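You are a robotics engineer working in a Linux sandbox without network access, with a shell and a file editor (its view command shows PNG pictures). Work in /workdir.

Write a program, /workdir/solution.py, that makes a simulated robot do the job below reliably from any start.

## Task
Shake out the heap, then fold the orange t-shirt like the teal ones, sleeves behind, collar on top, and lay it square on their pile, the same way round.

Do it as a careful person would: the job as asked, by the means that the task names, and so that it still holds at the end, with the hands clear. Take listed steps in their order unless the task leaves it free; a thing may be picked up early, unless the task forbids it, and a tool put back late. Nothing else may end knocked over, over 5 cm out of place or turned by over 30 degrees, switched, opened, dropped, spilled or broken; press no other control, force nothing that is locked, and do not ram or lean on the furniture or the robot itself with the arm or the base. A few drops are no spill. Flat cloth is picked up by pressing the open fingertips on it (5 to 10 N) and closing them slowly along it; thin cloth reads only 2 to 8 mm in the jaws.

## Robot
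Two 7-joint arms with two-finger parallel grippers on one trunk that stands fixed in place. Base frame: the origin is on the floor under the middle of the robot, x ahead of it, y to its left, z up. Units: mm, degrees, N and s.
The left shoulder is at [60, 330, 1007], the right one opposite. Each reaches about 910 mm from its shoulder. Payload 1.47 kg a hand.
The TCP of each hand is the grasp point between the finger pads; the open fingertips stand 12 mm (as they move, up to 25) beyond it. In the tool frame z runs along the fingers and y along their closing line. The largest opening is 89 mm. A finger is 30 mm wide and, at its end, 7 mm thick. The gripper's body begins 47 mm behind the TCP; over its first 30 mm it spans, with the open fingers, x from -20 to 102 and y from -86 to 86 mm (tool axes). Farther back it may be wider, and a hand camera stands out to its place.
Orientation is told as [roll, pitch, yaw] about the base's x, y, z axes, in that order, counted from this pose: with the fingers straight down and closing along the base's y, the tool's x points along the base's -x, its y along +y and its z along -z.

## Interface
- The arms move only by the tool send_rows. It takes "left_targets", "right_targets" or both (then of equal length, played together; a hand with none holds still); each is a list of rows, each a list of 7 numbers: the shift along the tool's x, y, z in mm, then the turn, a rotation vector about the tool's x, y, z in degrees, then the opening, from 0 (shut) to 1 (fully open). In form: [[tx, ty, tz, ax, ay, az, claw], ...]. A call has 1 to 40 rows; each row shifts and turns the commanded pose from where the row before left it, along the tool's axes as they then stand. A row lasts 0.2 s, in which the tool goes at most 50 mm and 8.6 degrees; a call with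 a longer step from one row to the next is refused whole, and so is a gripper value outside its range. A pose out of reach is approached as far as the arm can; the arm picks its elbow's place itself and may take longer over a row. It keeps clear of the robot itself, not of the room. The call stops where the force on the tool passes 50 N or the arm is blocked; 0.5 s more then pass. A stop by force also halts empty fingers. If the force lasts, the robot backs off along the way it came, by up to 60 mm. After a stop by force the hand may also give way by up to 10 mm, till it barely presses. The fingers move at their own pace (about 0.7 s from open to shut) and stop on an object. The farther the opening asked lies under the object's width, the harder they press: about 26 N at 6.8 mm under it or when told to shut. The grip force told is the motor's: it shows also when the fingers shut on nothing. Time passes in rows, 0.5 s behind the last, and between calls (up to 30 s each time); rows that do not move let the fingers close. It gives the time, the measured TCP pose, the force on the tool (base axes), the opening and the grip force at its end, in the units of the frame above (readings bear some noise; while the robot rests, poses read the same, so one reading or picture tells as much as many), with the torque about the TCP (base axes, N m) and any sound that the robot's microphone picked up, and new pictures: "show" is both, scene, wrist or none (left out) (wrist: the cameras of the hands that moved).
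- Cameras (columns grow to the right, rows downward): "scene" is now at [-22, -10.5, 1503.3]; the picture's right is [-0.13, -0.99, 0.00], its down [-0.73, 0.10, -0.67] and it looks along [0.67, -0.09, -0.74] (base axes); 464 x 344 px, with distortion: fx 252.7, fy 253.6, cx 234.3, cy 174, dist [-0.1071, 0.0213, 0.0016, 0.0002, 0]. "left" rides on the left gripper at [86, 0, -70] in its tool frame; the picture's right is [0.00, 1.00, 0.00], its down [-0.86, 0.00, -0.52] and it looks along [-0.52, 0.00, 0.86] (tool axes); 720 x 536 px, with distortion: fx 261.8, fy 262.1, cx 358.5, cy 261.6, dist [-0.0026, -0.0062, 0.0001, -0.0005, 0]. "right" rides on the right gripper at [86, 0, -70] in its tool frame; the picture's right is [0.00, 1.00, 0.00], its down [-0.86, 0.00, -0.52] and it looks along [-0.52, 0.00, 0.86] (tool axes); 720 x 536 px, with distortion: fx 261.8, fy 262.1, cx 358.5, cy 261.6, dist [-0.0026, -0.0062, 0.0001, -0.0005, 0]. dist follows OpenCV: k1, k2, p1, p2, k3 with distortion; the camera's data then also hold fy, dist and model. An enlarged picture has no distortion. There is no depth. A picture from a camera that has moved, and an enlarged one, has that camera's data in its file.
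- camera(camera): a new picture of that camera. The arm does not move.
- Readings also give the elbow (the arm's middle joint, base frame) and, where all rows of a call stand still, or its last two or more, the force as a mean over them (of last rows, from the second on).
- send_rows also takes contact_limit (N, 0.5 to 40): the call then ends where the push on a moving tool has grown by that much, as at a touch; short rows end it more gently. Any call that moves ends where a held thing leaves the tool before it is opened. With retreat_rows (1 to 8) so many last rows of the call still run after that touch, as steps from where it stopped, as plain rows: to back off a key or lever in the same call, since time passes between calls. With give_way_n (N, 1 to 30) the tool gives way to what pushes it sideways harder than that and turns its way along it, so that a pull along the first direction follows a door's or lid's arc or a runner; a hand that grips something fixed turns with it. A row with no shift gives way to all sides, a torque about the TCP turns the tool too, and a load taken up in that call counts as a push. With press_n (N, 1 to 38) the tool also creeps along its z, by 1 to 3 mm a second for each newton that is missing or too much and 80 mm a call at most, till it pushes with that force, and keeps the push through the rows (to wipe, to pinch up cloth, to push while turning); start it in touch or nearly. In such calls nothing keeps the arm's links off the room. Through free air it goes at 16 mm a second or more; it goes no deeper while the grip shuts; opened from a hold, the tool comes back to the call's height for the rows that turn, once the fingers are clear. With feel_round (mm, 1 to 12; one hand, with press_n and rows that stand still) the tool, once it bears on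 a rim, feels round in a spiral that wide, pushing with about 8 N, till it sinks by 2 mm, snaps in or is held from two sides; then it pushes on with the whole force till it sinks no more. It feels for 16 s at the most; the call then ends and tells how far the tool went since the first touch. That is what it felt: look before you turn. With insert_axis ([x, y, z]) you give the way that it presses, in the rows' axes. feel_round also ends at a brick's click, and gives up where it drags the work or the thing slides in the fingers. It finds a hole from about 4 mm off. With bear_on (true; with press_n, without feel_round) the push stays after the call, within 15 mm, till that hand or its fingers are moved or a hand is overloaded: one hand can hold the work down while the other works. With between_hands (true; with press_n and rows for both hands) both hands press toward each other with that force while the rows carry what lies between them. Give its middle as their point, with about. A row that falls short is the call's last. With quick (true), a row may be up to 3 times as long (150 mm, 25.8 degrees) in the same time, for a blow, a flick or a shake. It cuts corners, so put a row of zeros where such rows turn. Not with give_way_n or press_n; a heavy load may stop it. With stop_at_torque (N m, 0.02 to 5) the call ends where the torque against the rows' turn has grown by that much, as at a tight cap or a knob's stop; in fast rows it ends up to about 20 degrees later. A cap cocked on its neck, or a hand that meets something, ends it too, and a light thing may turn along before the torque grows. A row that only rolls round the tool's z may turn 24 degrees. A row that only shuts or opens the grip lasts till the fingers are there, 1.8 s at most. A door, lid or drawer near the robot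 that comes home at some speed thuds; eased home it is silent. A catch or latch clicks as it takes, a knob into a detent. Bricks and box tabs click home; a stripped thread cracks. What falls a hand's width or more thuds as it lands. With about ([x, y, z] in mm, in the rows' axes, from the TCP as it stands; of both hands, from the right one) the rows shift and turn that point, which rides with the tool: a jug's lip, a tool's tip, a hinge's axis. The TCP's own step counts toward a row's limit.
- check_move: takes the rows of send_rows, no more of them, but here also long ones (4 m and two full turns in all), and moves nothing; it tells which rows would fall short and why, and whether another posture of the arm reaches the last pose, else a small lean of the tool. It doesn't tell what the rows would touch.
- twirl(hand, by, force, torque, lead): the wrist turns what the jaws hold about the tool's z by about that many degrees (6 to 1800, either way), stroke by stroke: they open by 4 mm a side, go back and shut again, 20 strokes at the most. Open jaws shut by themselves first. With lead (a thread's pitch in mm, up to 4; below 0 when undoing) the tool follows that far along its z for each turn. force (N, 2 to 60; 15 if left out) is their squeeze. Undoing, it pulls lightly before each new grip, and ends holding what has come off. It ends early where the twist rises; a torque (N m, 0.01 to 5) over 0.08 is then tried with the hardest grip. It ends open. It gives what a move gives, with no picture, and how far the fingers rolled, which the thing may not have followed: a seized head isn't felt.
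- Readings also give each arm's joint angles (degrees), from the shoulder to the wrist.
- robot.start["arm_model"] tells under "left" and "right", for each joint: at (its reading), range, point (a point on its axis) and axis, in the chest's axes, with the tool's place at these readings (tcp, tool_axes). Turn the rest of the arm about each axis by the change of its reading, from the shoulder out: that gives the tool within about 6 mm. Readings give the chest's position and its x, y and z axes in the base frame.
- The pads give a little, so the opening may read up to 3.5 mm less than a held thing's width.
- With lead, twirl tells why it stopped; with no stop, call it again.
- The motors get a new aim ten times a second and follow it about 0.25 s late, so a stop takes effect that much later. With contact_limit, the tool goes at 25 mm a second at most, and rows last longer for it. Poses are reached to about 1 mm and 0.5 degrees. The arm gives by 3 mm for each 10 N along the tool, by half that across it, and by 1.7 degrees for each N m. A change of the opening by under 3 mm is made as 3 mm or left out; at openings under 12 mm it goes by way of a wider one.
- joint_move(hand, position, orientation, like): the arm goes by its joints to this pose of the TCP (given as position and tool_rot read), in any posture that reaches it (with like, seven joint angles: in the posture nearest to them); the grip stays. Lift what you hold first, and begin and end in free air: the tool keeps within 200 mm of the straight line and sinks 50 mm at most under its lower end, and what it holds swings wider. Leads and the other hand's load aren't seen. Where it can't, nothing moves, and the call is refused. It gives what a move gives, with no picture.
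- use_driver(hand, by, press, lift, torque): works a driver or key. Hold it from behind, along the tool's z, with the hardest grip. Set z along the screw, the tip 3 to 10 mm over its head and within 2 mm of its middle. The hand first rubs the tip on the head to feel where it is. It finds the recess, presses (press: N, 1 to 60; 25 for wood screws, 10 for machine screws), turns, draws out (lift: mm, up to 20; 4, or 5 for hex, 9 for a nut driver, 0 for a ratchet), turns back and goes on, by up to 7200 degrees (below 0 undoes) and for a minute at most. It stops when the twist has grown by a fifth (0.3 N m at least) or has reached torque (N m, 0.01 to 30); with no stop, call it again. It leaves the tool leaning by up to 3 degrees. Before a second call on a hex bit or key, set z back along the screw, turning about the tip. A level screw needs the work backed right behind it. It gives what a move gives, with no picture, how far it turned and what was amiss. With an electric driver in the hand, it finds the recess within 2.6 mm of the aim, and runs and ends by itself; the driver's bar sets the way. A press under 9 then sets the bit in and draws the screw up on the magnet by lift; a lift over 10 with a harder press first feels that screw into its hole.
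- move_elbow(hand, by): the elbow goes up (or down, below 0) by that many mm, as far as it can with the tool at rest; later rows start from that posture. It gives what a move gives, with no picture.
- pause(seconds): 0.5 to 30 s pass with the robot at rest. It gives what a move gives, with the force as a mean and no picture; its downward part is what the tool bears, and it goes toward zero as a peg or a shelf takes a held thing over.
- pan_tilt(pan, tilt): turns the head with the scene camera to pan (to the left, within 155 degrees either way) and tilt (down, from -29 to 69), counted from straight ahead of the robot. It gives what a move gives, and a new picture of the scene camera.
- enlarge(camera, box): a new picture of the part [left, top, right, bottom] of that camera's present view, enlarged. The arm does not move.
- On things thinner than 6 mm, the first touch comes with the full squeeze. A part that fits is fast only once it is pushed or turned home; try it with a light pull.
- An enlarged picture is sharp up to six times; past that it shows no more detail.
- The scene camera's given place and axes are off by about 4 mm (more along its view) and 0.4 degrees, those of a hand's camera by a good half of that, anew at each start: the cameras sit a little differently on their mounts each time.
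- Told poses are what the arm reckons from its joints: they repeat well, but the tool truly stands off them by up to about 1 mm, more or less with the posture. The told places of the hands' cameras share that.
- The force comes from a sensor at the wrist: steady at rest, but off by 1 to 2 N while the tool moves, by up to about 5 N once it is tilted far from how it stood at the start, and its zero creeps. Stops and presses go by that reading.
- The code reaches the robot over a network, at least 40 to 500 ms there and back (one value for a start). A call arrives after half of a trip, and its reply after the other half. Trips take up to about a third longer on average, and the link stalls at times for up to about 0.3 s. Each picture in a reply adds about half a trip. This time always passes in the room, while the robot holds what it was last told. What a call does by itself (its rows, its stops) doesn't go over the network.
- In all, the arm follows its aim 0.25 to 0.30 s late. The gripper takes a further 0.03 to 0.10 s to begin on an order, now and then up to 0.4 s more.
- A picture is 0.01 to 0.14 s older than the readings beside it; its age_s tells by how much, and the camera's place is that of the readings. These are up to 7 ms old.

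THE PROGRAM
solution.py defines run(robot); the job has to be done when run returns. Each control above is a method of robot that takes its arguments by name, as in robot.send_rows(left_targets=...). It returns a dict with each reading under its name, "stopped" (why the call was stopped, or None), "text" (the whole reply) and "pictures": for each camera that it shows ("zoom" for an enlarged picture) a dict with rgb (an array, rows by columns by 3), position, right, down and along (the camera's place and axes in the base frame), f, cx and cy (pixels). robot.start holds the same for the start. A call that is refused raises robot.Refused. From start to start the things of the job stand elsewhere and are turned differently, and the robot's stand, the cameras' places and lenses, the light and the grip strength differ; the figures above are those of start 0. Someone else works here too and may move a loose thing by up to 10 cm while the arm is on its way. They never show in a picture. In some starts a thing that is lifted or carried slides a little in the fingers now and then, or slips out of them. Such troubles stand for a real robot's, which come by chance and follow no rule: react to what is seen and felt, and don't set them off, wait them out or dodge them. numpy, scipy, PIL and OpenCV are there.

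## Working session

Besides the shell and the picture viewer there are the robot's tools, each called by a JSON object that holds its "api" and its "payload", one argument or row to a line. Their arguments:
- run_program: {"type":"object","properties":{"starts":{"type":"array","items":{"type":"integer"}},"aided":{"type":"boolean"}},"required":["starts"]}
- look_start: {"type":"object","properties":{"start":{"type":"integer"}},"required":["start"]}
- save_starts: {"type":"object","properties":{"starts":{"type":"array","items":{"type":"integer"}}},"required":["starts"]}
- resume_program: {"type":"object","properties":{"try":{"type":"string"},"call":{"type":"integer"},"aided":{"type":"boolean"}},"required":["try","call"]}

Start 0 reads:
clock: 0.0
left_position: [424.9, 182.4, 1077.3]
left_tool_rot: [0.0, 0.0, 0.0]
left_ft_force: [0.0, 0.0, 0.0]
left_moment: [0.0, 0.0, 0.0]
left_opening: 88.8
left_grip_force: 0.1
left_joint angles: [59.2, -19.7, -30.8, 115.5, -10.1, 81.7, -148.7]
left_elbow: [54.1, 392.1, 1298.1]
right_position: [426.3, -180.9, 1031.5]
right_tool_rot: [0.0, 0.0, 0.0]
right_ft_force: [0.0, 0.0, 0.0]
right_moment: [0.0, 0.0, 0.0]
right_opening: 88.8
right_grip_force: 0.0
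right_joint angles: [42.9, -17.1, -18.1, 122.9, -5.5, 73.4, -152.9]
right_elbow: [43.0, -367.9, 1302.0]
chest position: [-0.0, -0.1, 1007.0]
chest axes: [[1.0, 0.0, 0.0], [0.0, 1.0, 0.0], [0.0, 0.0, 1.0]]
head pan, tilt: [-7.4, 47.8]
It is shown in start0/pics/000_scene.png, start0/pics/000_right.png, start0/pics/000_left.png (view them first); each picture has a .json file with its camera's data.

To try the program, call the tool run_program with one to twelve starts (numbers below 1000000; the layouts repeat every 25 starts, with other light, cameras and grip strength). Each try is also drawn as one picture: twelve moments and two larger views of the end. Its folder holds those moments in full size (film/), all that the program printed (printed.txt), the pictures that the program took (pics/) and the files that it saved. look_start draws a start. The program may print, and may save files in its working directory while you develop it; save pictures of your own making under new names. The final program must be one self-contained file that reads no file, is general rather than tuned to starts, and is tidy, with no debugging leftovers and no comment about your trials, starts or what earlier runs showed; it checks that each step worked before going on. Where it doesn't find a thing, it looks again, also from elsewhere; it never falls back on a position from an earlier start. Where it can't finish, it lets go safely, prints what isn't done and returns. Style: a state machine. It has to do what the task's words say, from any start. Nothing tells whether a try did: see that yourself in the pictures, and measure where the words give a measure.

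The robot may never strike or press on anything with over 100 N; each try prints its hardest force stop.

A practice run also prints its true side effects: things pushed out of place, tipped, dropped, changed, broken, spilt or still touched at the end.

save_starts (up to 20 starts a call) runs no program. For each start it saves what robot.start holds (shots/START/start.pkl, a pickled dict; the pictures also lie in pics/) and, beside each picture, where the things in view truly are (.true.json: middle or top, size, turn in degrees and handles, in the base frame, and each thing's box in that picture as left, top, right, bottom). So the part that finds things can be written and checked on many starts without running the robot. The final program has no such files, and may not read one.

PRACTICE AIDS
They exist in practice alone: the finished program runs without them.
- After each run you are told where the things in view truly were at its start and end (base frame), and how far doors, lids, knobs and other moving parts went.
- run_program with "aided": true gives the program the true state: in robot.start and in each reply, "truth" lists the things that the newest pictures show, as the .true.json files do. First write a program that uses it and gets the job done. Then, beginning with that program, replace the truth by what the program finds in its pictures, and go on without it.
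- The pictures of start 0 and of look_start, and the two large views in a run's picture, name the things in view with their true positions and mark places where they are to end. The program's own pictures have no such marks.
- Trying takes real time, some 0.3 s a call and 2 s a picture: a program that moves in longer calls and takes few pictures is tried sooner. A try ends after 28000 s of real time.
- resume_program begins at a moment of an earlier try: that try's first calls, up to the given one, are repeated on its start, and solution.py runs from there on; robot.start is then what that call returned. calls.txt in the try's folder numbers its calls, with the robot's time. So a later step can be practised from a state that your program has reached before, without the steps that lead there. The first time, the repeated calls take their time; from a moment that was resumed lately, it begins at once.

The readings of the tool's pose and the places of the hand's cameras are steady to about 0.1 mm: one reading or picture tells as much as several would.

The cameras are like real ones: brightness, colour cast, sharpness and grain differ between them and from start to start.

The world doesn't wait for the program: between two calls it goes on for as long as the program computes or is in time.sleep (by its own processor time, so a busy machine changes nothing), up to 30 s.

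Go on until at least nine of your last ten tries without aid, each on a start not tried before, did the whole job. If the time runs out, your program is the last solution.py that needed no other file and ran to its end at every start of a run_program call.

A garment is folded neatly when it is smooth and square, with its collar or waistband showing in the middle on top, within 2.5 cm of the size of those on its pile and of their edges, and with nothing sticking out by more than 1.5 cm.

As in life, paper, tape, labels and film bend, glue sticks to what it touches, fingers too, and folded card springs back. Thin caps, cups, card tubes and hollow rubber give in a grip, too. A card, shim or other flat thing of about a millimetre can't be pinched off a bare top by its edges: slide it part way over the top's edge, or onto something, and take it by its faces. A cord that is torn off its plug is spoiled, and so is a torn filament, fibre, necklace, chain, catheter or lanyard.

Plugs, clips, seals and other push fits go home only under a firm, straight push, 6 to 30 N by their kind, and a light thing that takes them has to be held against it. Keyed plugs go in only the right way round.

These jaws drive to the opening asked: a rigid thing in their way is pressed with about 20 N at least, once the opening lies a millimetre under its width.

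```bash
cd /workdir; ls -laR . | head -50; cat start0/pics/*.json; nproc; free -g; python3 -c "import cv2, scipy, numpy; print(cv2.__version__, scipy.__version__, numpy.__version__)"
```

```text
.:
total 16
drwxr-xr-x  4 agent agent 4096 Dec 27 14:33 .
drwxr-xr-x 22 root  root  4096 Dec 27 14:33 ..
drwxr-xr-x  2 agent agent 4096 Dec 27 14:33 pics
drwxr-xr-x  3 agent agent 4096 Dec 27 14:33 start0

./pics:
total 8
drwxr-xr-x 2 agent agent 4096 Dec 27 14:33 .
drwxr-xr-x 4 agent agent 4096 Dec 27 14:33 ..

./start0:
total 12
drwxr-xr-x 3 agent agent 4096 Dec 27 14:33 .
drwxr-xr-x 4 agent agent 4096 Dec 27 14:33 ..
drwxr-xr-x 2 agent agent 4096 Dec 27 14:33 pics

./start0/pics:
total 1220
drwxr-xr-x 2 agent agent   4096 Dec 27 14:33 .
drwxr-xr-x 3 agent agent   4096 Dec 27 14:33 ..
-rw-r--r-- 1 agent agent    275 Jan  1  1970 000_left.json
-rw-r--r-- 1 agent agent 481737 Jan  1  1970 000_left.png
-rw-r--r-- 1 agent agent    273 Jan  1  1970 000_right.json
-rw-r--r-- 1 agent agent 507567 Jan  1  1970 000_right.png
-rw-r--r-- 1 agent agent    275 Jan  1  1970 000_scene.json
-rw-r--r-- 1 agent agent 237136 Jan  1  1970 000_scene.png
{"position": [339.5, 183.1, 1147.4], "right": [0.0001, 1.0, -0.0001], "down": [0.8555, -0.0001, 0.5178], "along": [0.5178, -0.0002, -0.8555], "f": 261.8, "cx": 358.5, "cy": 261.6, "fy": 262.1, "dist": [-0.0026, -0.0062, 0.0001, -0.0005, 0], "model": "radial", "age_s": 0.046}{"position": [340.5, -180.6, 1101.1], "right": [-0.0, 1.0, -0.0004], "down": [0.8554, 0.0002, 0.5178], "along": [0.5178, -0.0002, -0.8554], "f": 261.8, "cx": 358.5, "cy": 261.6, "fy": 262.1, "dist": [-0.0026, -0.0062, 0.0001, -0.0005, 0], "model": "radial", "age_s": 0.029}{"position": [-22.0, -10.5, 1503.3], "right": [-0.1293, -0.9916, 0.0], "down": [-0.7341, 0.0957, -0.6723], "along":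 [0.6666, -0.0869, -0.7403], "f": 252.7, "cx": 234.3, "cy": 174.0, "fy": 253.6, "dist": [-0.1071, 0.0213, 0.0016, 0.0002, 0], "model": "radial", "age_s": 0.032}2
               total        used        free      shared  buff/cache   available
Mem:               3           0           3           0           0           3
Swap:              0           0           0
4.12.0 1.16.1 2.3.5
```

View /workdir/start0/pics/000_scene.png

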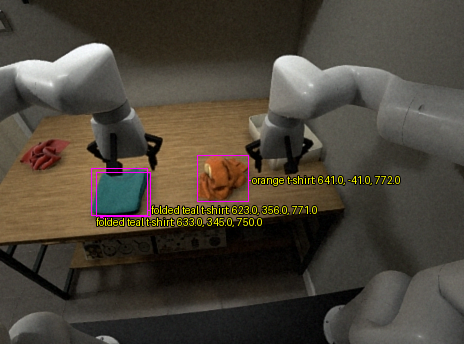

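View /workdir/start0/pics/000_left.png

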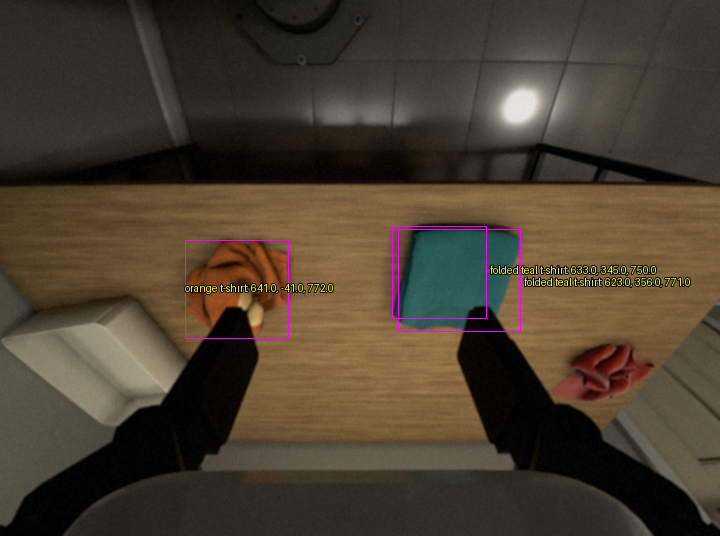

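View /workdir/start0/pics/000_right.png

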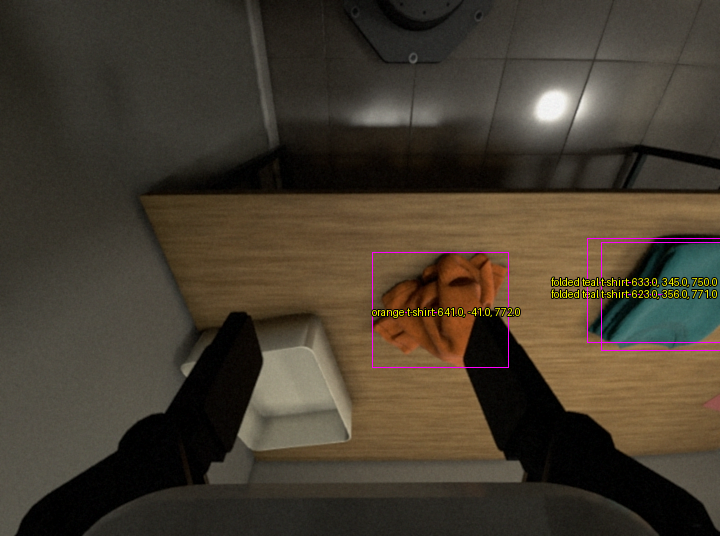

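{"api": "save_starts", "payload": {
  "starts": [0,1,2,3,4,5,6,7,8,9,10,11]
}}

```text
shots/0: start.pkl, pics/000_scene.true.json, pics/000_right.true.json, pics/000_left.true.json
shots/1: start.pkl, pics/000_scene.true.json, pics/000_right.true.json, pics/000_left.true.json
shots/2: start.pkl, pics/000_scene.true.json, pics/000_right.true.json, pics/000_left.true.json
shots/3: start.pkl, pics/000_scene.true.json, pics/000_right.true.json, pics/000_left.true.json
shots/4: start.pkl, pics/000_scene.true.json, pics/000_right.true.json, pics/000_left.true.json
shots/5: start.pkl, pics/000_scene.true.json, pics/000_right.true.json, pics/000_left.true.json
shots/6: start.pkl, pics/000_scene.true.json, pics/000_right.true.json, pics/000_left.true.json
shots/7: start.pkl, pics/000_scene.true.json, pics/000_right.true.json, pics/000_left.true.json
shots/8: start.pkl, pics/000_scene.true.json, pics/000_right.true.json, pics/000_left.true.json
shots/9: start.pkl, pics/000_scene.true.json, pics/000_right.true.json, pics/000_left.true.json
shots/10: start.pkl, pics/000_scene.true.json, pics/000_right.true.json, pics/000_left.true.json
shots/11: start.pkl, pics/000_scene.true.json, pics/000_right.true.json, pics/000_left.true.json
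```

{"api": "look_start", "payload": {
  "start": 1
}}

```text
clock: 0.0
left_position: [362.1, 148.9, 1091.9]
left_tool_rot: [0.0, 0.0, 0.1]
left_ft_force: [0.0, 0.0, 0.0]
left_moment: [0.0, 0.0, 0.0]
left_opening: 88.7
left_grip_force: 0.2
left_joint angles: [60.3, -26.7, -22.4, 119.7, -9.8, 85.3, -139.0]
left_elbow: [34.0, 415.8, 1291.1]
right_position: [413.9, -206.8, 1020.2]
right_tool_rot: [0.0, 0.0, 0.0]
right_ft_force: [0.0, 0.0, 0.0]
right_moment: [0.0, 0.0, 0.0]
right_opening: 88.7
right_grip_force: 0.1
right_joint angles: [32.6, -20.5, -11.6, 128.1, -4.3, 72.0, -157.0]
right_elbow: [19.9, -368.0, 1298.8]
chest position: [-0.0, -0.1, 1006.9]
chest axes: [[1.0, 0.0004, 0.0], [-0.0004, 1.0, 0.0], [0.0, 0.0, 1.0]]
head pan, tilt: [-6.6, 47.7]
pictures: runs/002_start1/pics/000_scene.png, runs/002_start1/pics/000_right.png, runs/002_start1/pics/000_left.png
```

```bash
cd /workdir; ls shots/0 shots/0/pics; cat shots/0/pics/000_scene.true.json; echo; python3 -c "
import pickle,json
d=pickle.load(open('shots/0/start.pkl','rb'))
for k,v in d.items():
    if k=='pictures':
        for c,p in v.items(): print(c,{kk:(vv if kk!='rgb' else vv.shape) for kk,vv in p.items()})
    else: print(k,v)
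for s in range(12):
    t=json.load(open(f'shots/{s}/pics/000_scene.true.json'))
    print(s,t)
"
python3 -c "
import cv2,numpy as np
ims=[cv2.imread(f'/workdir/shots/{s}/pics/000_scene.png') for s in range(12)]
cv2.imwrite('/tmp/m.png',np.vstack([np.hstack(ims[i*4:i*4+4]) for i in range(3)]))
ims=[cv2.imread(f'/workdir/shots/{s}/pics/000_left.png') for s in range(12)]
cv2.imwrite('/tmp/m2.png',np.vstack([np.hstack(ims[i*3:i*3+3]) for i in range(4)]))
"
```

```text
shots/0:
pics
start.pkl

shots/0/pics:
000_left.json
000_left.png
000_left.true.json
000_right.json
000_right.png
000_right.true.json
000_scene.json
000_scene.png
000_scene.true.json
{"time_s": 0.0, "things": [{"name": "orange t-shirt", "centre": [641.0, -41.0, 772.0], "corners": [[540.0, 10.0, 744.0], [689.0, -158.0, 748.0], [739.0, -85.0, 742.0], [570.0, 59.0, 744.0]], "top_z": 851.0, "own_corners": [[562.0, -45.0, 741.0], [634.0, -36.0, 741.0], [690.0, -139.0, 741.0], [586.0, 36.0, 741.0]], "lies_open": 0.21, "neck": [725.0, -63.0, 745.0], "box": [197, 155, 248, 201]}, {"name": "folded teal t-shirt", "centre": [623.0, 356.0, 771.0], "size": [189.0, 229.0, 21.0], "yaw": -92.0, "tilt": 0, "foot_top_z": [761.0, 782.0], "box": [91, 168, 147, 215]}, {"name": "folded teal t-shirt", "centre": [633.0, 345.0, 750.0], "size": [189.0, 229.0, 21.0], "yaw": -95.0, "tilt": 0, "foot_top_z": [738.0, 762.0], "box": [96, 172, 150, 216]}]}
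stopped None
text clock: 0.0
left_position: [424.9, 182.4, 1077.3]
left_tool_rot: [0.0, 0.0, 0.0]
left_ft_force: [0.0, 0.0, 0.0]
left_moment: [0.0, 0.0, 0.0]
left_opening: 88.8
left_grip_force: 0.1
left_joint angles: [59.2, -19.7, -30.8, 115.5, -10.1, 81.7, -148.7]
left_elbow: [54.1, 392.1, 1298.1]
right_position: [426.3, -180.9, 1031.5]
right_tool_rot: [0.0, 0.0, 0.0]
right_ft_force: [0.0, 0.0, 0.0]
right_moment: [0.0, 0.0, 0.0]
right_opening: 88.8
right_grip_force: 0.0
right_joint angles: [42.9, -17.1, -18.1, 122.9, -5.5, 73.4, -152.9]
right_elbow: [43.0, -367.9, 1302.0]
chest position: [-0.0, -0.1, 1007.0]
chest axes: [[1.0, 0.0, 0.0], [0.0, 1.0, 0.0], [0.0, 0.0, 1.0]]
head pan, tilt: [-7.4, 47.8]
clock 0.0
left_position [424.9, 182.4, 1077.3]
left_tool_rot [0.0, 0.0, 0.0]
left_ft_force [0.0, 0.0, 0.0]
left_moment [0.0, 0.0, 0.0]
left_opening 88.8
left_grip_force 0.1
left_joint angles [59.2, -19.7, -30.8, 115.5, -10.1, 81.7, -148.7]
left_elbow [54.1, 392.1, 1298.1]
right_position [426.3, -180.9, 1031.5]
right_tool_rot [0.0, 0.0, 0.0]
right_ft_force [0.0, 0.0, 0.0]
right_moment [0.0, 0.0, 0.0]
right_opening 88.8
right_grip_force 0.0
right_joint angles [42.9, -17.1, -18.1, 122.9, -5.5, 73.4, -152.9]
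right_elbow [43.0, -367.9, 1302.0]
chest position [-0.0, -0.1, 1007.0]
chest axes [[1.0, 0.0, 0.0], [0.0, 1.0, 0.0], [0.0, 0.0, 1.0]]
head pan, tilt [-7.4, 47.8]
scene {'position': array([ -22. ,  -10.5, 1503.3]), 'right': array([-0.1293, -0.9916,  0.    ]), 'down': array([-0.7341,  0.0957, -0.6723]), 'along': array([ 0.6666, -0.0869, -0.7403]), 'f': 252.7, 'cx': 234.3, 'cy': 174.0, 'fy': 253.6, 'dist': array([-0.1071,  0.0213,  0.0016,  0.0002,  0.    ]), 'model': 'radial', 'age_s': 0.032, 'rgb': (344, 464, 3)}
right {'position': array([ 340.5, -180.6, 1101.1]), 'right': array([-0.e+00,  1.e+00, -4.e-04]), 'down': array([8.554e-01, 2.000e-04, 5.178e-01]), 'along': array([ 5.178e-01, -2.000e-04, -8.554e-01]), 'f': 261.8, 'cx': 358.5, 'cy': 261.6, 'fy': 262.1, 'dist': array([-0.0026, -0.0062,  0.0001, -0.0005,  0.    ]), 'model': 'radial', 'age_s': 0.029, 'rgb': (536, 720, 3)}
left {'position': array([ 339.5,  183.1, 1147.4]), 'right': array([ 1.e-04,  1.e+00, -1.e-04]), 'down': array([ 8.555e-01, -1.000e-04,  5.178e-01]), 'along': array([ 5.178e-01, -2.000e-04, -8.555e-01]), 'f': 261.8, 'cx': 358.5, 'cy': 261.6, 'fy': 262.1, 'dist': array([-0.0026, -0.0062,  0.0001, -0.0005,  0.    ]), 'model': 'radial', 'age_s': 0.046, 'rgb': (536, 720, 3)}
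arm_model {'left': {'at': [59.2, -19.71, -30.83, 115.51, -10.09, 81.72, -148.71], 'range': [[-175.0, 175.0], [-116.0, 118.0], [-175.0, 175.0], [-3.0, 181.0], [-175.0, 175.0], [-95.0, 178.0], [-175.0, 175.0]], 'point': [[60.0, 330.0, 0.0], [60.0, 330.0, 0.0], [9.4, 414.9, 275.8], [54.3, 392.2, 291.0], [360.2, 221.8, 317.2], [360.2, 221.8, 317.2], [425.1, 182.3, 220.2]], 'axis': [[0.0, 0.0, -1.0], [0.859, 0.5121, 0.0], [0.1727, -0.2896, -0.9414], [0.4905, 0.8541, -0.1728], [-0.8453, 0.5146, 0.1441], [0.52, 0.8541, 0.0005], [-0.0002, -0.0005, 1.0]], 'slides': [False, False, False, False, False, False, False], 'tcp': [425.1, 182.4, 70.4], 'tool_axes': [[-1.0, 0.0007, -0.0002], [0.0007, 1.0, 0.0005], [0.0002, 0.0005, -1.0]]}, 'right': {'at': [42.86, -17.08, -18.13, 122.88, -5.46, 73.43, -152.93], 'range': [[-175.0, 175.0], [-116.0, 118.0], [-175.0, 175.0], [-3.0, 181.0], [-175.0, 175.0], [-95.0, 178.0], [-175.0, 175.0]], 'point': [[60.0, -330.0, 0.0], [60.0, -330.0, 0.0], [-3.1, -388.5, 280.1], [43.0, -368.1, 294.7], [358.4, -215.4, 271.2], [358.4, -215.4, 271.2], [426.1, -180.8, 174.3]], 'axis': [[0.0, 0.0, 1.0], [-0.6802, 0.733, 0.0], [-0.2153, -0.1997, 0.9559], [-0.4284, 0.899, 0.0914], [0.8539, 0.4358, -0.2845], [-0.4546, 0.8907, 0.0001], [0.0006, 0.0004, -1.0]], 'slides': [False, False, False, False, False, False, False], 'tcp': [426.2, -180.8, 24.5], 'tool_axes': [[-1.0, 0.0006, -0.0006], [0.0006, 1.0, 0.0004], [0.0006, 0.0004, -1.0]]}}
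0 {'time_s': 0.0, 'things': [{'name': 'orange t-shirt', 'centre': [641.0, -41.0, 772.0], 'corners': [[540.0, 10.0, 744.0], [689.0, -158.0, 748.0], [739.0, -85.0, 742.0], [570.0, 59.0, 744.0]], 'top_z': 851.0, 'own_corners': [[562.0, -45.0, 741.0], [634.0, -36.0, 741.0], [690.0, -139.0, 741.0], [586.0, 36.0, 741.0]], 'lies_open': 0.21, 'neck': [725.0, -63.0, 745.0], 'box': [197, 155, 248, 201]}, {'name': 'folded teal t-shirt', 'centre': [623.0, 356.0, 771.0], 'size': [189.0, 229.0, 21.0], 'yaw': -92.0, 'tilt': 0, 'foot_top_z': [761.0, 782.0], 'box': [91, 168, 147, 215]}, {'name': 'folded teal t-shirt', 'centre': [633.0, 345.0, 750.0], 'size': [189.0, 229.0, 21.0], 'yaw': -95.0, 'tilt': 0, 'foot_top_z': [738.0, 762.0], 'box': [96, 172, 150, 216]}]}
1 {'time_s': 0.0, 'things': [{'name': 'orange t-shirt', 'centre': [635.0, -59.0, 772.0], 'corners': [[537.0, -15.0, 742.0], [706.0, -158.0, 744.0], [736.0, -110.0, 744.0], [587.0, 58.0, 748.0]], 'top_z': 851.0, 'own_corners': [[714.0, -54.0, 741.0], [642.0, -63.0, 741.0], [586.0, 39.0, 741.0], [690.0, -136.0, 741.0]], 'lies_open': 0.2, 'neck': [551.0, -37.0, 745.0], 'box': [200, 157, 248, 200]}]}
2 {'time_s': 0.0, 'things': [{'name': 'orange t-shirt', 'centre': [635.0, -59.0, 772.0], 'corners': [[537.0, -15.0, 742.0], [706.0, -158.0, 744.0], [736.0, -110.0, 744.0], [587.0, 58.0, 748.0]], 'top_z': 851.0, 'own_corners': [[714.0, -54.0, 741.0], [642.0, -63.0, 741.0], [586.0, 39.0, 741.0], [690.0, -136.0, 741.0]], 'lies_open': 0.2, 'neck': [551.0, -37.0, 745.0], 'box': [218, 153, 266, 194]}, {'name': 'folded teal t-shirt', 'centre': [643.0, 349.0, 771.0], 'size': [189.0, 229.0, 21.0], 'yaw': -69.0, 'tilt': 0, 'foot_top_z': [761.0, 782.0], 'box': [129, 154, 175, 194]}, {'name': 'folded teal t-shirt', 'centre': [655.0, 347.0, 750.0],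 'size': [189.0, 229.0, 21.0], 'yaw': -72.0, 'tilt': 0, 'foot_top_z': [738.0, 762.0], 'box': [136, 154, 176, 195]}]}
3 {'time_s': 0.0, 'things': [{'name': 'orange t-shirt', 'centre': [635.0, -59.0, 772.0], 'corners': [[537.0, -15.0, 742.0], [706.0, -158.0, 744.0], [736.0, -110.0, 744.0], [587.0, 58.0, 748.0]], 'top_z': 851.0, 'own_corners': [[714.0, -54.0, 741.0], [642.0, -63.0, 741.0], [586.0, 39.0, 741.0], [690.0, -136.0, 741.0]], 'lies_open': 0.2, 'neck': [551.0, -37.0, 745.0], 'box': [198, 154, 254, 205]}]}
4 {'time_s': 0.0, 'things': [{'name': 'orange t-shirt', 'centre': [635.0, -59.0, 772.0], 'corners': [[537.0, -15.0, 742.0], [706.0, -158.0, 744.0], [736.0, -110.0, 744.0], [587.0, 58.0, 748.0]], 'top_z': 851.0, 'own_corners': [[714.0, -54.0, 741.0], [642.0, -63.0, 741.0], [586.0, 39.0, 741.0], [690.0, -136.0, 741.0]], 'lies_open': 0.2, 'neck': [551.0, -37.0, 745.0], 'box': [193, 153, 248, 202]}]}
5 {'time_s': 0.0, 'things': [{'name': 'orange t-shirt', 'centre': [641.0, -41.0, 772.0], 'corners': [[540.0, 11.0, 744.0], [689.0, -158.0, 748.0], [740.0, -85.0, 742.0], [570.0, 59.0, 744.0]], 'top_z': 851.0, 'own_corners': [[562.0, -45.0, 741.0], [634.0, -36.0, 741.0], [690.0, -139.0, 741.0], [586.0, 36.0, 741.0]], 'lies_open': 0.21, 'neck': [725.0, -63.0, 745.0], 'box': [208, 157, 257, 201]}, {'name': 'folded teal t-shirt', 'centre': [635.0, 356.0, 771.0], 'size': [189.0, 229.0, 21.0], 'yaw': -88.0, 'tilt': 0, 'foot_top_z': [761.0, 782.0], 'box': [111, 166, 155, 207]}, {'name': 'folded teal t-shirt', 'centre': [646.0, 349.0, 750.0], 'size': [189.0, 229.0, 21.0], 'yaw': -91.0, 'tilt': 0, 'foot_top_z': [738.0, 762.0], 'box': [116, 172, 163, 208]}]}
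6 {'time_s': 0.0, 'things': [{'name': 'orange t-shirt', 'centre': [635.0, -59.0, 772.0], 'corners': [[537.0, -15.0, 742.0], [706.0, -158.0, 744.0], [736.0, -110.0, 744.0], [587.0, 58.0, 748.0]], 'top_z': 851.0, 'own_corners': [[714.0, -54.0, 741.0], [642.0, -63.0, 741.0], [586.0, 39.0, 741.0], [690.0, -136.0, 741.0]], 'lies_open': 0.2, 'neck': [551.0, -37.0, 745.0], 'box': [209, 156, 263, 203]}, {'name': 'folded teal t-shirt', 'centre': [639.0, 356.0, 771.0], 'size': [189.0, 229.0, 21.0], 'yaw': -92.0, 'tilt': 0, 'foot_top_z': [761.0, 782.0], 'box': [103, 163, 159, 204]}, {'name': 'folded teal t-shirt', 'centre': [649.0, 345.0, 750.0], 'size': [189.0, 229.0, 21.0], 'yaw': -95.0, 'tilt': 0, 'foot_top_z': [738.0, 762.0], 'box': [106, 165, 164, 206]}]}
7 {'time_s': 0.0, 'things': [{'name': 'orange t-shirt', 'centre': [641.0, -41.0, 772.0], 'corners': [[540.0, 10.0, 744.0], [689.0, -158.0, 748.0], [739.0, -85.0, 742.0], [570.0, 59.0, 744.0]], 'top_z': 851.0, 'own_corners': [[562.0, -45.0, 741.0], [634.0, -36.0, 741.0], [690.0, -139.0, 741.0], [586.0, 36.0, 741.0]], 'lies_open': 0.21, 'neck': [725.0, -63.0, 745.0], 'box': [220, 204, 271, 248]}, {'name': 'folded teal t-shirt', 'centre': [633.0, 353.0, 771.0], 'size': [189.0, 229.0, 21.0], 'yaw': -91.0, 'tilt': 0, 'foot_top_z': [761.0, 782.0], 'box': [124, 206, 176, 248]}, {'name': 'folded teal t-shirt', 'centre': [643.0, 343.0, 750.0], 'size': [189.0, 229.0, 21.0], 'yaw': -94.0, 'tilt': 0, 'foot_top_z': [738.0, 762.0], 'box': [127, 217, 179, 250]}]}
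8 {'time_s': 0.0, 'things': [{'name': 'orange t-shirt', 'centre': [641.0, -41.0, 772.0], 'corners': [[540.0, 10.0, 744.0], [689.0, -158.0, 748.0], [739.0, -85.0, 742.0], [570.0, 59.0, 744.0]], 'top_z': 851.0, 'own_corners': [[562.0, -45.0, 741.0], [634.0, -36.0, 741.0], [690.0, -139.0, 741.0], [586.0, 36.0, 741.0]], 'lies_open': 0.21, 'neck': [725.0, -63.0, 745.0], 'box': [207, 160, 254, 201]}, {'name': 'folded teal t-shirt', 'centre': [605.0, 353.0, 771.0], 'size': [189.0, 229.0, 21.0], 'yaw': -97.0, 'tilt': 0, 'foot_top_z': [761.0, 782.0], 'box': [111, 170, 164, 212]}, {'name': 'folded teal t-shirt', 'centre': [614.0, 338.0, 750.0], 'size': [189.0, 229.0, 21.0], 'yaw': -100.0, 'tilt': 0, 'foot_top_z': [738.0, 762.0], 'box': [118, 177, 168, 214]}]}
9 {'time_s': 0.0, 'things': [{'name': 'orange t-shirt', 'centre': [635.0, -59.0, 772.0], 'corners': [[537.0, -15.0, 742.0], [706.0, -158.0, 744.0], [736.0, -110.0, 744.0], [587.0, 58.0, 748.0]], 'top_z': 851.0, 'own_corners': [[714.0, -54.0, 741.0], [642.0, -63.0, 741.0], [586.0, 39.0, 741.0], [690.0, -136.0, 741.0]], 'lies_open': 0.2, 'neck': [551.0, -37.0, 745.0], 'box': [212, 158, 259, 199]}, {'name': 'folded teal t-shirt', 'centre': [633.0, 357.0, 771.0], 'size': [189.0, 229.0, 21.0], 'yaw': -92.0, 'tilt': 0, 'foot_top_z': [761.0, 782.0], 'box': [118, 162, 166, 201]}, {'name': 'folded teal t-shirt', 'centre': [643.0, 347.0, 750.0], 'size': [189.0, 229.0, 21.0], 'yaw': -94.0, 'tilt': 0, 'foot_top_z': [738.0, 762.0], 'box': [121, 172, 170, 203]}]}
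10 {'time_s': 0.0, 'things': [{'name': 'orange t-shirt', 'centre': [641.0, -41.0, 772.0], 'corners': [[540.0, 11.0, 744.0], [689.0, -158.0, 748.0], [740.0, -85.0, 742.0], [570.0, 59.0, 744.0]], 'top_z': 851.0, 'own_corners': [[562.0, -45.0, 741.0], [634.0, -36.0, 741.0], [690.0, -139.0, 741.0], [586.0, 36.0, 741.0]], 'lies_open': 0.21, 'neck': [725.0, -63.0, 745.0], 'box': [200, 145, 257, 196]}]}
11 {'time_s': 0.0, 'things': [{'name': 'orange t-shirt', 'centre': [635.0, -59.0, 772.0], 'corners': [[537.0, -15.0, 742.0], [706.0, -159.0, 744.0], [736.0, -110.0, 744.0], [587.0, 58.0, 748.0]], 'top_z': 851.0, 'own_corners': [[714.0, -55.0, 741.0], [642.0, -64.0, 741.0], [586.0, 39.0, 741.0], [690.0, -136.0, 741.0]], 'lies_open': 0.2, 'neck': [551.0, -37.0, 745.0], 'box': [195, 155, 243, 199]}, {'name': 'folded teal t-shirt', 'centre': [645.0, 353.0, 771.0], 'size': [189.0, 229.0, 21.0], 'yaw': -89.0, 'tilt': 0, 'foot_top_z': [761.0, 782.0], 'box': [99, 168, 147, 209]}, {'name': 'folded teal t-shirt', 'centre': [656.0, 345.0, 750.0], 'size': [189.0, 229.0, 21.0], 'yaw': -92.0, 'tilt': 0, 'foot_top_z': [738.0, 762.0], 'box': [103, 169, 151, 210]}]}
```

View /tmp/m.png

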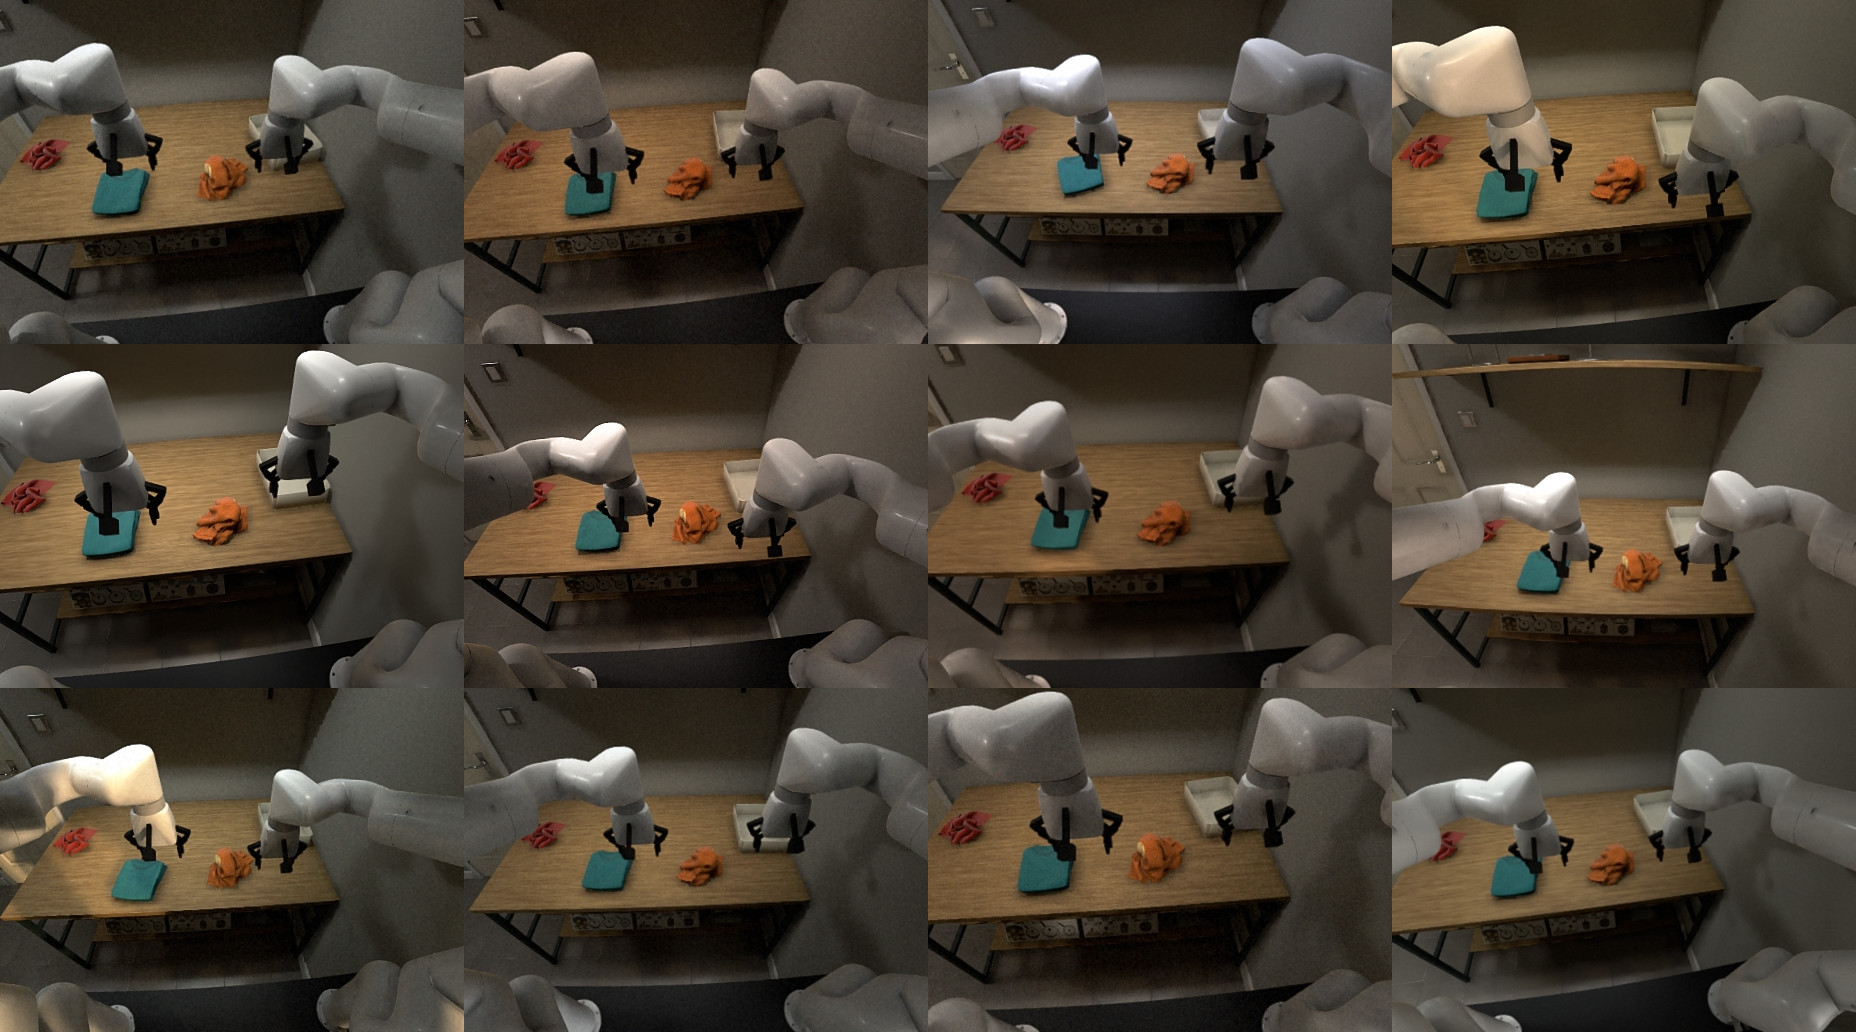

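{"api": "save_starts", "payload": {
  "starts": [12,13,14,15,16,17,18,19,20,21,22,23,24]
}}

```text
shots/12: start.pkl, pics/000_scene.true.json, pics/000_right.true.json, pics/000_left.true.json
shots/13: start.pkl, pics/000_scene.true.json, pics/000_right.true.json, pics/000_left.true.json
shots/14: start.pkl, pics/000_scene.true.json, pics/000_right.true.json, pics/000_left.true.json
shots/15: start.pkl, pics/000_scene.true.json, pics/000_right.true.json, pics/000_left.true.json
shots/16: start.pkl, pics/000_scene.true.json, pics/000_right.true.json, pics/000_left.true.json
shots/17: start.pkl, pics/000_scene.true.json, pics/000_right.true.json, pics/000_left.true.json
shots/18: start.pkl, pics/000_scene.true.json, pics/000_right.true.json, pics/000_left.true.json
shots/19: start.pkl, pics/000_scene.true.json, pics/000_right.true.json, pics/000_left.true.json
shots/20: start.pkl, pics/000_scene.true.json, pics/000_right.true.json, pics/000_left.true.json
shots/21: start.pkl, pics/000_scene.true.json, pics/000_right.true.json, pics/000_left.true.json
shots/22: start.pkl, pics/000_scene.true.json, pics/000_right.true.json, pics/000_left.true.json
shots/23: start.pkl, pics/000_scene.true.json, pics/000_right.true.json, pics/000_left.true.json
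shots/24: start.pkl, pics/000_scene.true.json, pics/000_right.true.json, pics/000_left.true.json
```

```bash
cd /workdir; python3 -c "
import json,pickle
for s in range(25):
    th={}
    for c in ['scene','left','right']:
        t=json.load(open(f'shots/{s}/pics/000_{c}.true.json'))
        for x in t['things']:
            th[(x['name'],x['centre'][2])]=x
    d=pickle.load(open(f'shots/{s}/start.pkl','rb'))
    print(s,[(k[0][:8],v['centre'],v.get('yaw'),v.get('neck')) for k,v in th.items()], d['pictures']['scene']['position'],d['pictures']['scene']['f'],d['pictures']['scene']['rgb'].shape, d['pictures']['left']['f'])
"
python3 -c "
import cv2,numpy as np
ims=[cv2.imread(f'/workdir/shots/{s}/pics/000_scene.png') for s in range(12,24)]
cv2.imwrite('/tmp/m.png',np.vstack([np.hstack(ims[i*4:i*4+4]) for i in range(3)]))
"
```

```text
0 [('orange t', [641.0, -41.0, 772.0], None, [725.0, -63.0, 745.0]), ('folded t', [623.0, 356.0, 771.0], -92.0, None), ('folded t', [633.0, 345.0, 750.0], -95.0, None)] [ -22.   -10.5 1503.3] 252.7 (344, 464, 3) 261.8
1 [('orange t', [635.0, -59.0, 772.0], None, [551.0, -37.0, 745.0])] [ -19.3   -9.5 1500.8] 240.6 (344, 464, 3) 261.8
2 [('orange t', [635.0, -59.0, 772.0], None, [551.0, -37.0, 745.0]), ('folded t', [643.0, 349.0, 771.0], -69.0, None), ('folded t', [655.0, 347.0, 750.0], -72.0, None)] [-2.2800e+01 -2.0000e-01  1.5033e+03] 230.5 (344, 464, 3) 261.8
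3 [('orange t', [635.0, -59.0, 772.0], None, [551.0, -37.0, 745.0])] [ -22.2   -8.9 1505. ] 271.9 (344, 464, 3) 261.8
4 [('orange t', [635.0, -59.0, 772.0], None, [551.0, -37.0, 745.0])] [ -22.9  -10.  1504. ] 272.6 (344, 464, 3) 261.8
5 [('orange t', [641.0, -41.0, 772.0], None, [725.0, -63.0, 745.0]), ('folded t', [635.0, 356.0, 771.0], -88.0, None), ('folded t', [646.0, 349.0, 750.0], -91.0, None)] [ -21.4   -6.2 1506. ] 234.8 (344, 464, 3) 261.8
6 [('orange t', [635.0, -59.0, 772.0], None, [551.0, -37.0, 745.0]), ('folded t', [639.0, 356.0, 771.0], -92.0, None), ('folded t', [649.0, 345.0, 750.0], -95.0, None)] [ -21.6   -3.6 1505.2] 258.4 (344, 464, 3) 261.8
7 [('orange t', [641.0, -41.0, 772.0], None, [725.0, -63.0, 745.0]), ('folded t', [633.0, 353.0, 771.0], -91.0, None), ('folded t', [643.0, 343.0, 750.0], -94.0, None)] [-1.42e+01  1.10e+00  1.52e+03] 230.8 (344, 464, 3) 261.8
8 [('orange t', [641.0, -41.0, 772.0], None, [725.0, -63.0, 745.0]), ('folded t', [605.0, 353.0, 771.0], -97.0, None), ('folded t', [614.0, 338.0, 750.0], -100.0, None)] [ -22.    -6.1 1505. ] 221.4 (344, 464, 3) 261.8
9 [('orange t', [635.0, -59.0, 772.0], None, [551.0, -37.0, 745.0]), ('folded t', [633.0, 357.0, 771.0], -92.0, None), ('folded t', [643.0, 347.0, 750.0], -94.0, None)] [ -21.9   -3.4 1504.8] 227.7 (344, 464, 3) 261.8
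10 [('orange t', [641.0, -41.0, 772.0], None, [725.0, -63.0, 745.0])] [ -23.4   -6.7 1502.8] 272.3 (344, 464, 3) 261.8
11 [('orange t', [635.0, -59.0, 772.0], None, [551.0, -37.0, 745.0]), ('folded t', [645.0, 353.0, 771.0], -89.0, None), ('folded t', [656.0, 345.0, 750.0], -92.0, None)] [ -23.6  -12.3 1503.5] 233.6 (344, 464, 3) 261.8
12 [('orange t', [641.0, -41.0, 772.0], None, [725.0, -63.0, 745.0]), ('folded t', [642.0, 356.0, 771.0], -87.0, None), ('folded t', [653.0, 349.0, 750.0], -90.0, None)] [ -15.8  -12.7 1518.1] 246.6 (344, 464, 3) 261.8
13 [('orange t', [635.0, -59.0, 772.0], None, [551.0, -37.0, 745.0]), ('folded t', [655.0, 352.0, 771.0], -86.0, None), ('folded t', [669.0, 347.0, 750.0], -89.0, None)] [ -24.8   -1.7 1500.4] 268.2 (344, 464, 3) 261.8
14 [('orange t', [641.0, -41.0, 772.0], None, [725.0, -63.0, 745.0])] [ -14.5   -6.6 1519.5] 253.7 (344, 464, 3) 261.8
15 [('orange t', [641.0, -41.0, 772.0], None, [725.0, -63.0, 745.0]), ('folded t', [642.0, 355.0, 771.0], -87.0, None), ('folded t', [653.0, 349.0, 750.0], -90.0, None)] [ -22.3   -2.5 1504. ] 213.9 (344, 464, 3) 261.8
16 [('orange t', [635.0, -59.0, 772.0], None, [551.0, -37.0, 745.0]), ('folded t', [642.0, 356.0, 771.0], -87.0, None), ('folded t', [653.0, 349.0, 750.0], -90.0, None)] [ -21.7   -2.6 1504.9] 226.3 (344, 464, 3) 261.8
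17 [('orange t', [635.0, -59.0, 772.0], None, [551.0, -37.0, 745.0])] [ -21.9   -4.9 1505. ] 225.2 (344, 464, 3) 261.8
18 [('orange t', [635.0, -59.0, 772.0], None, [551.0, -37.0, 745.0])] [ -23.    -5.1 1503.2] 262.1 (344, 464, 3) 261.8
19 [('orange t', [635.0, -109.0, 772.0], None, [551.0, -87.0, 745.0])] [ -22.9   -3.9 1503.3] 237.0 (344, 464, 3) 261.8
20 [('orange t', [641.0, -41.0, 772.0], None, [725.0, -63.0, 745.0]), ('folded t', [642.0, 355.0, 771.0], -87.0, None), ('folded t', [653.0, 349.0, 750.0], -90.0, None)] [ -15.   -11.5 1519.6] 260.7 (344, 464, 3) 261.8
21 [('orange t', [635.0, -59.0, 772.0], None, [551.0, -37.0, 745.0]), ('folded t', [642.0, 356.0, 771.0], -87.0, None), ('folded t', [653.0, 349.0, 750.0], -90.0, None)] [ -22.3  -18.4 1507.4] 264.6 (344, 464, 3) 261.8
22 [('orange t', [641.0, -41.0, 772.0], None, [725.0, -63.0, 745.0]), ('folded t', [666.0, 352.0, 771.0], -80.0, None), ('folded t', [679.0, 353.0, 750.0], -82.0, None)] [ -24.5  -14.7 1502.9] 228.0 (344, 464, 3) 261.8
23 [('orange t', [641.0, -41.0, 772.0], None, [725.0, -63.0, 745.0])] [-2.2800e+01  1.2000e+00  1.5034e+03] 263.3 (344, 464, 3) 261.8
24 [('orange t', [635.0, -59.0, 772.0], None, [551.0, -37.0, 745.0]), ('folded t', [634.0, 353.0, 771.0], -89.0, None), ('folded t', [645.0, 345.0, 750.0], -92.0, None)] [ -20.8  -12.3 1507.9] 228.9 (344, 464, 3) 261.8
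```

View /tmp/m.png

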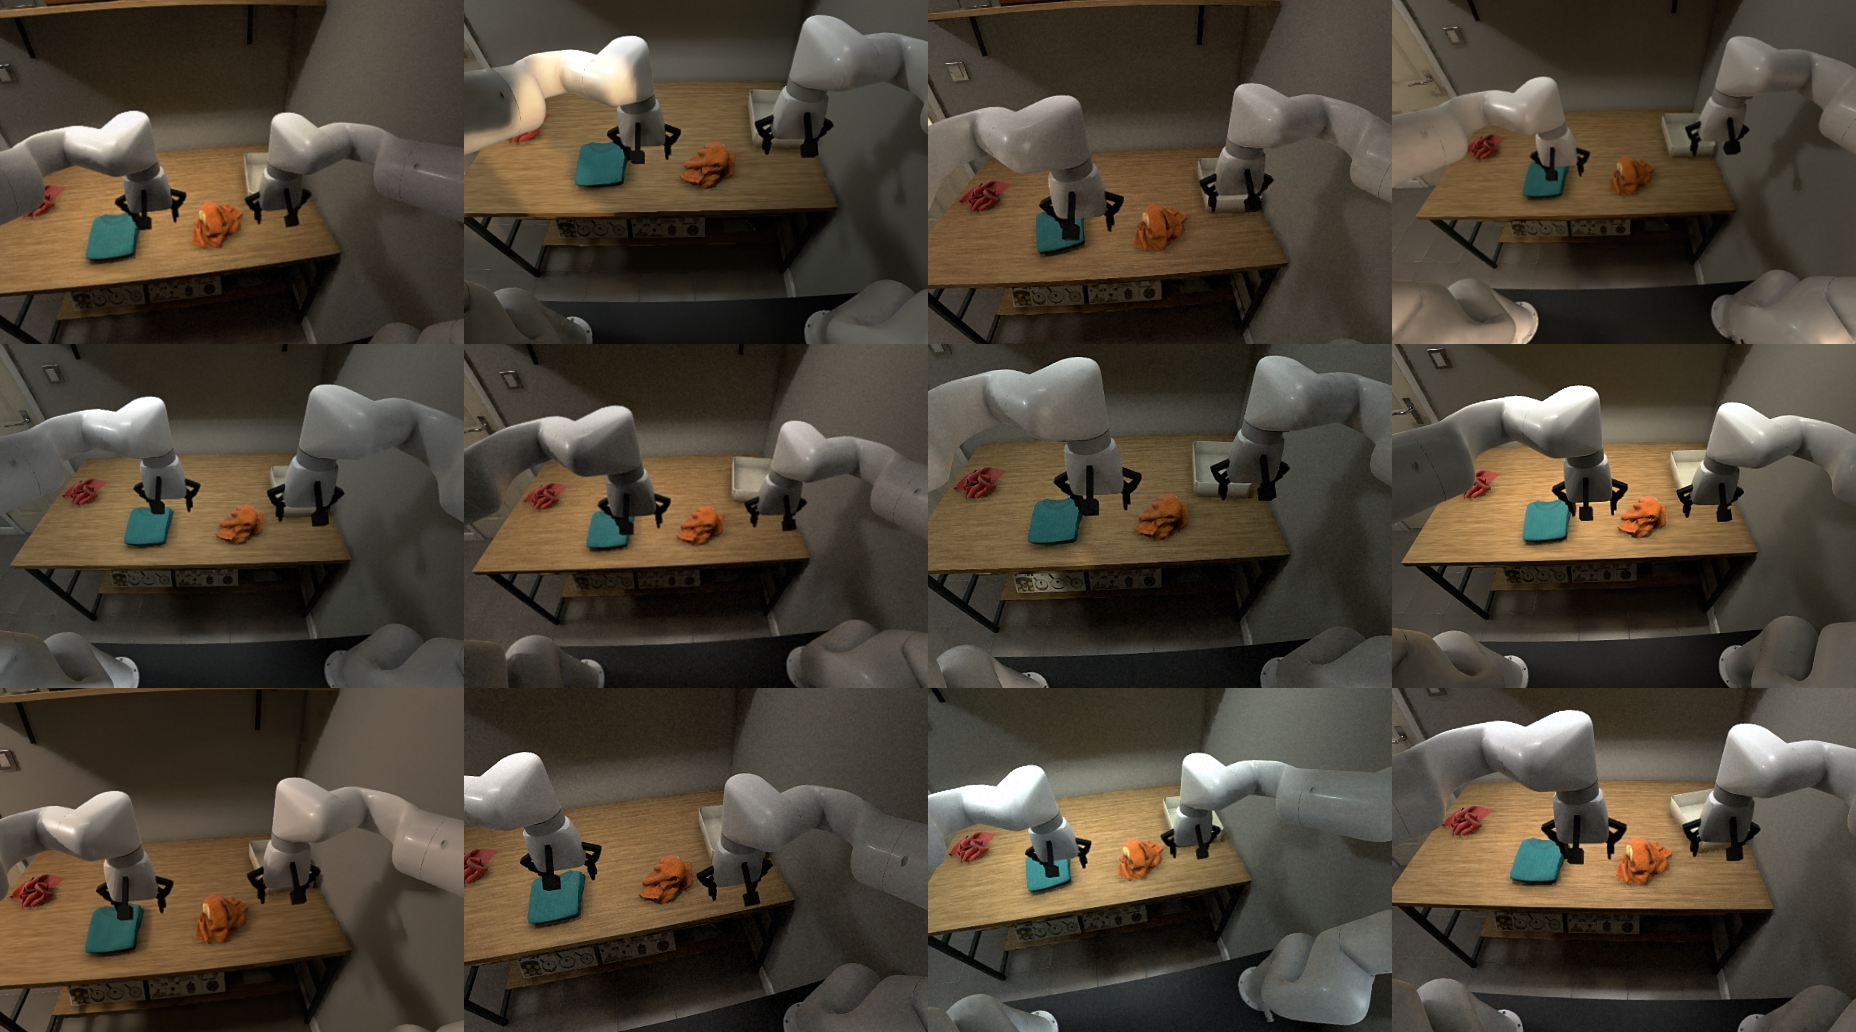

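```bash
mkdir -p /workdir/dev; cd /workdir; cat > dev/lib0.py <<'EOF'
import time, pickle
import numpy as np, cv2
from scipy.spatial.transform import Rotation as Rot
R0 = np.diag([-1.0, 1.0, -1.0])
def rpy(r=0, p=0, y=0):
    return Rot.from_euler('xyz', [r, p, y], degrees=True).as_matrix() @ R0
HANDS = ('left', 'right')
class Bot:
    def __init__(s, robot):
        s.r = robot; s.last = robot.start
        s.claw = {h: (1.0 if s.last[h + '_opening'] > 80 else 0.0 if s.last[h + '_opening'] < 15 else s.last[h + '_opening'] / 89) for h in HANDS}
        s.t0 = time.time(); s.n = 0
    def pos(s, h): return np.array(s.last[h + '_position'], float)
    def rot(s, h): return rpy(*s.last[h + '_tool_rot'])
    def log(s, tag):
        l = s.last
        print('[%s] t=%.1f wall=%.0f stop=%s' % (tag, l['clock'], time.time() - s.t0, l['stopped']))
        for h in HANDS:
            print('    ', h, l[h + '_position'], l[h + '_tool_rot'], 'F', l[h + '_ft_force'], 'op', l[h + '_opening'], 'q', l[h + '_joint angles'])
        for t in l.get('truth', []) or []:
            if 'orange' in t['name']: print('    ', t)
    def rows(s, h, way):
        p, R = s.pos(h), s.rot(h); out = []
        for q, Q, c in way:
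            out.append([*map(float, R.T @ (q - p)), *map(float, Rot.from_matrix(R.T @ Q).as_rotvec(degrees=True)), float(c)])
            p, R = q, Q
        return out
    def play(s, ways, **kw):
        rows = {h: s.rows(h, w) for h, w in ways.items()}
        n = len(next(iter(rows.values())))
        for i in range(0, n, 40):
            s.last = s.r.send_rows(**{h + '_targets': r[i:i + 40] for h, r in rows.items()}, **kw)
            if s.last['stopped']: print('STOP', s.last['stopped']); break
        for h, w in ways.items(): s.claw[h] = w[-1][2]
        return s.last
    def way(s, *legs, step=45, turn=8):
        cur = {h: (s.pos(h), s.rot(h), s.claw[h]) for h in HANDS if any(h in l for l in legs)}
        ways = {h: [] for h in cur}
        for leg in legs:
            goal = {}
            n = leg.get('n', 1)
            for h in cur:
                g = list(leg.get(h, ())) + [None] * 3
                goal[h] = tuple(cur[h][k] if g[k] is None else (np.array(g[k], float) if k < 2 else g[k]) for k in range(3))
                n = max(n, int(np.ceil(np.linalg.norm(goal[h][0] - cur[h][0]) / leg.get('step', step))),
                        int(np.ceil(np.degrees(Rot.from_matrix(cur[h][1].T @ goal[h][1]).magnitude()) / turn)))
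            for h in cur:
                rv = Rot.from_matrix(cur[h][1].T @ goal[h][1]).as_rotvec()
                for i in range(1, n + 1):
                    f = i / n
                    ways[h].append((cur[h][0] + f * (goal[h][0] - cur[h][0]), cur[h][1] @ Rot.from_rotvec(rv * f).as_matrix(), cur[h][2] + f * (goal[h][2] - cur[h][2])))
            cur = goal
        return ways
    def go(s, *legs, step=45, turn=8, **kw):
        return s.play(s.way(*legs, step=step, turn=turn), **kw)
    def keep(s, tag, reply):
        s.n += 1
        pickle.dump({k: v for k, v in reply.items()}, open('%02d_%s.pkl' % (s.n, tag), 'wb'))
        return reply
EOF
cat > dev/e1.py <<'EOF'
def run(robot):
    b = Bot(robot)
    b.go(dict(left=([520, 400, 1050], rpy()), right=([400, -330, 1100], rpy())), show='both'); b.log('aside'); b.keep('aside', b.last)
    print(b.last['text'])
    b.keep('z', robot.enlarge(camera='scene', box=[170, 130, 280, 220])); b.log('zoom')
    b.go(dict(left=([640, 356, 960], rpy(0, 20, 0))), show='wrist'); b.log('pile'); b.keep('pile', b.last)
    b.go(dict(left=([450, 400, 1100], rpy()), right=([641, -41, 930], rpy(), 0.8)), show='both'); b.log('over'); b.keep('over', b.last)
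    b.go(dict(right=([641, -41, 800],)), show='both'); b.log('down')
    b.go(dict(right=(None, None, 0), n=6)); b.log('shut')
    b.go(dict(right=([600, -41, 1350],)), show='both'); b.log('up'); b.keep('up', b.last)
    b.keep('pt', robot.pan_tilt(pan=0, tilt=35)); b.log('pt')
EOF
cat dev/lib0.py dev/e1.py > solution.py
```

```text
(no output)
```

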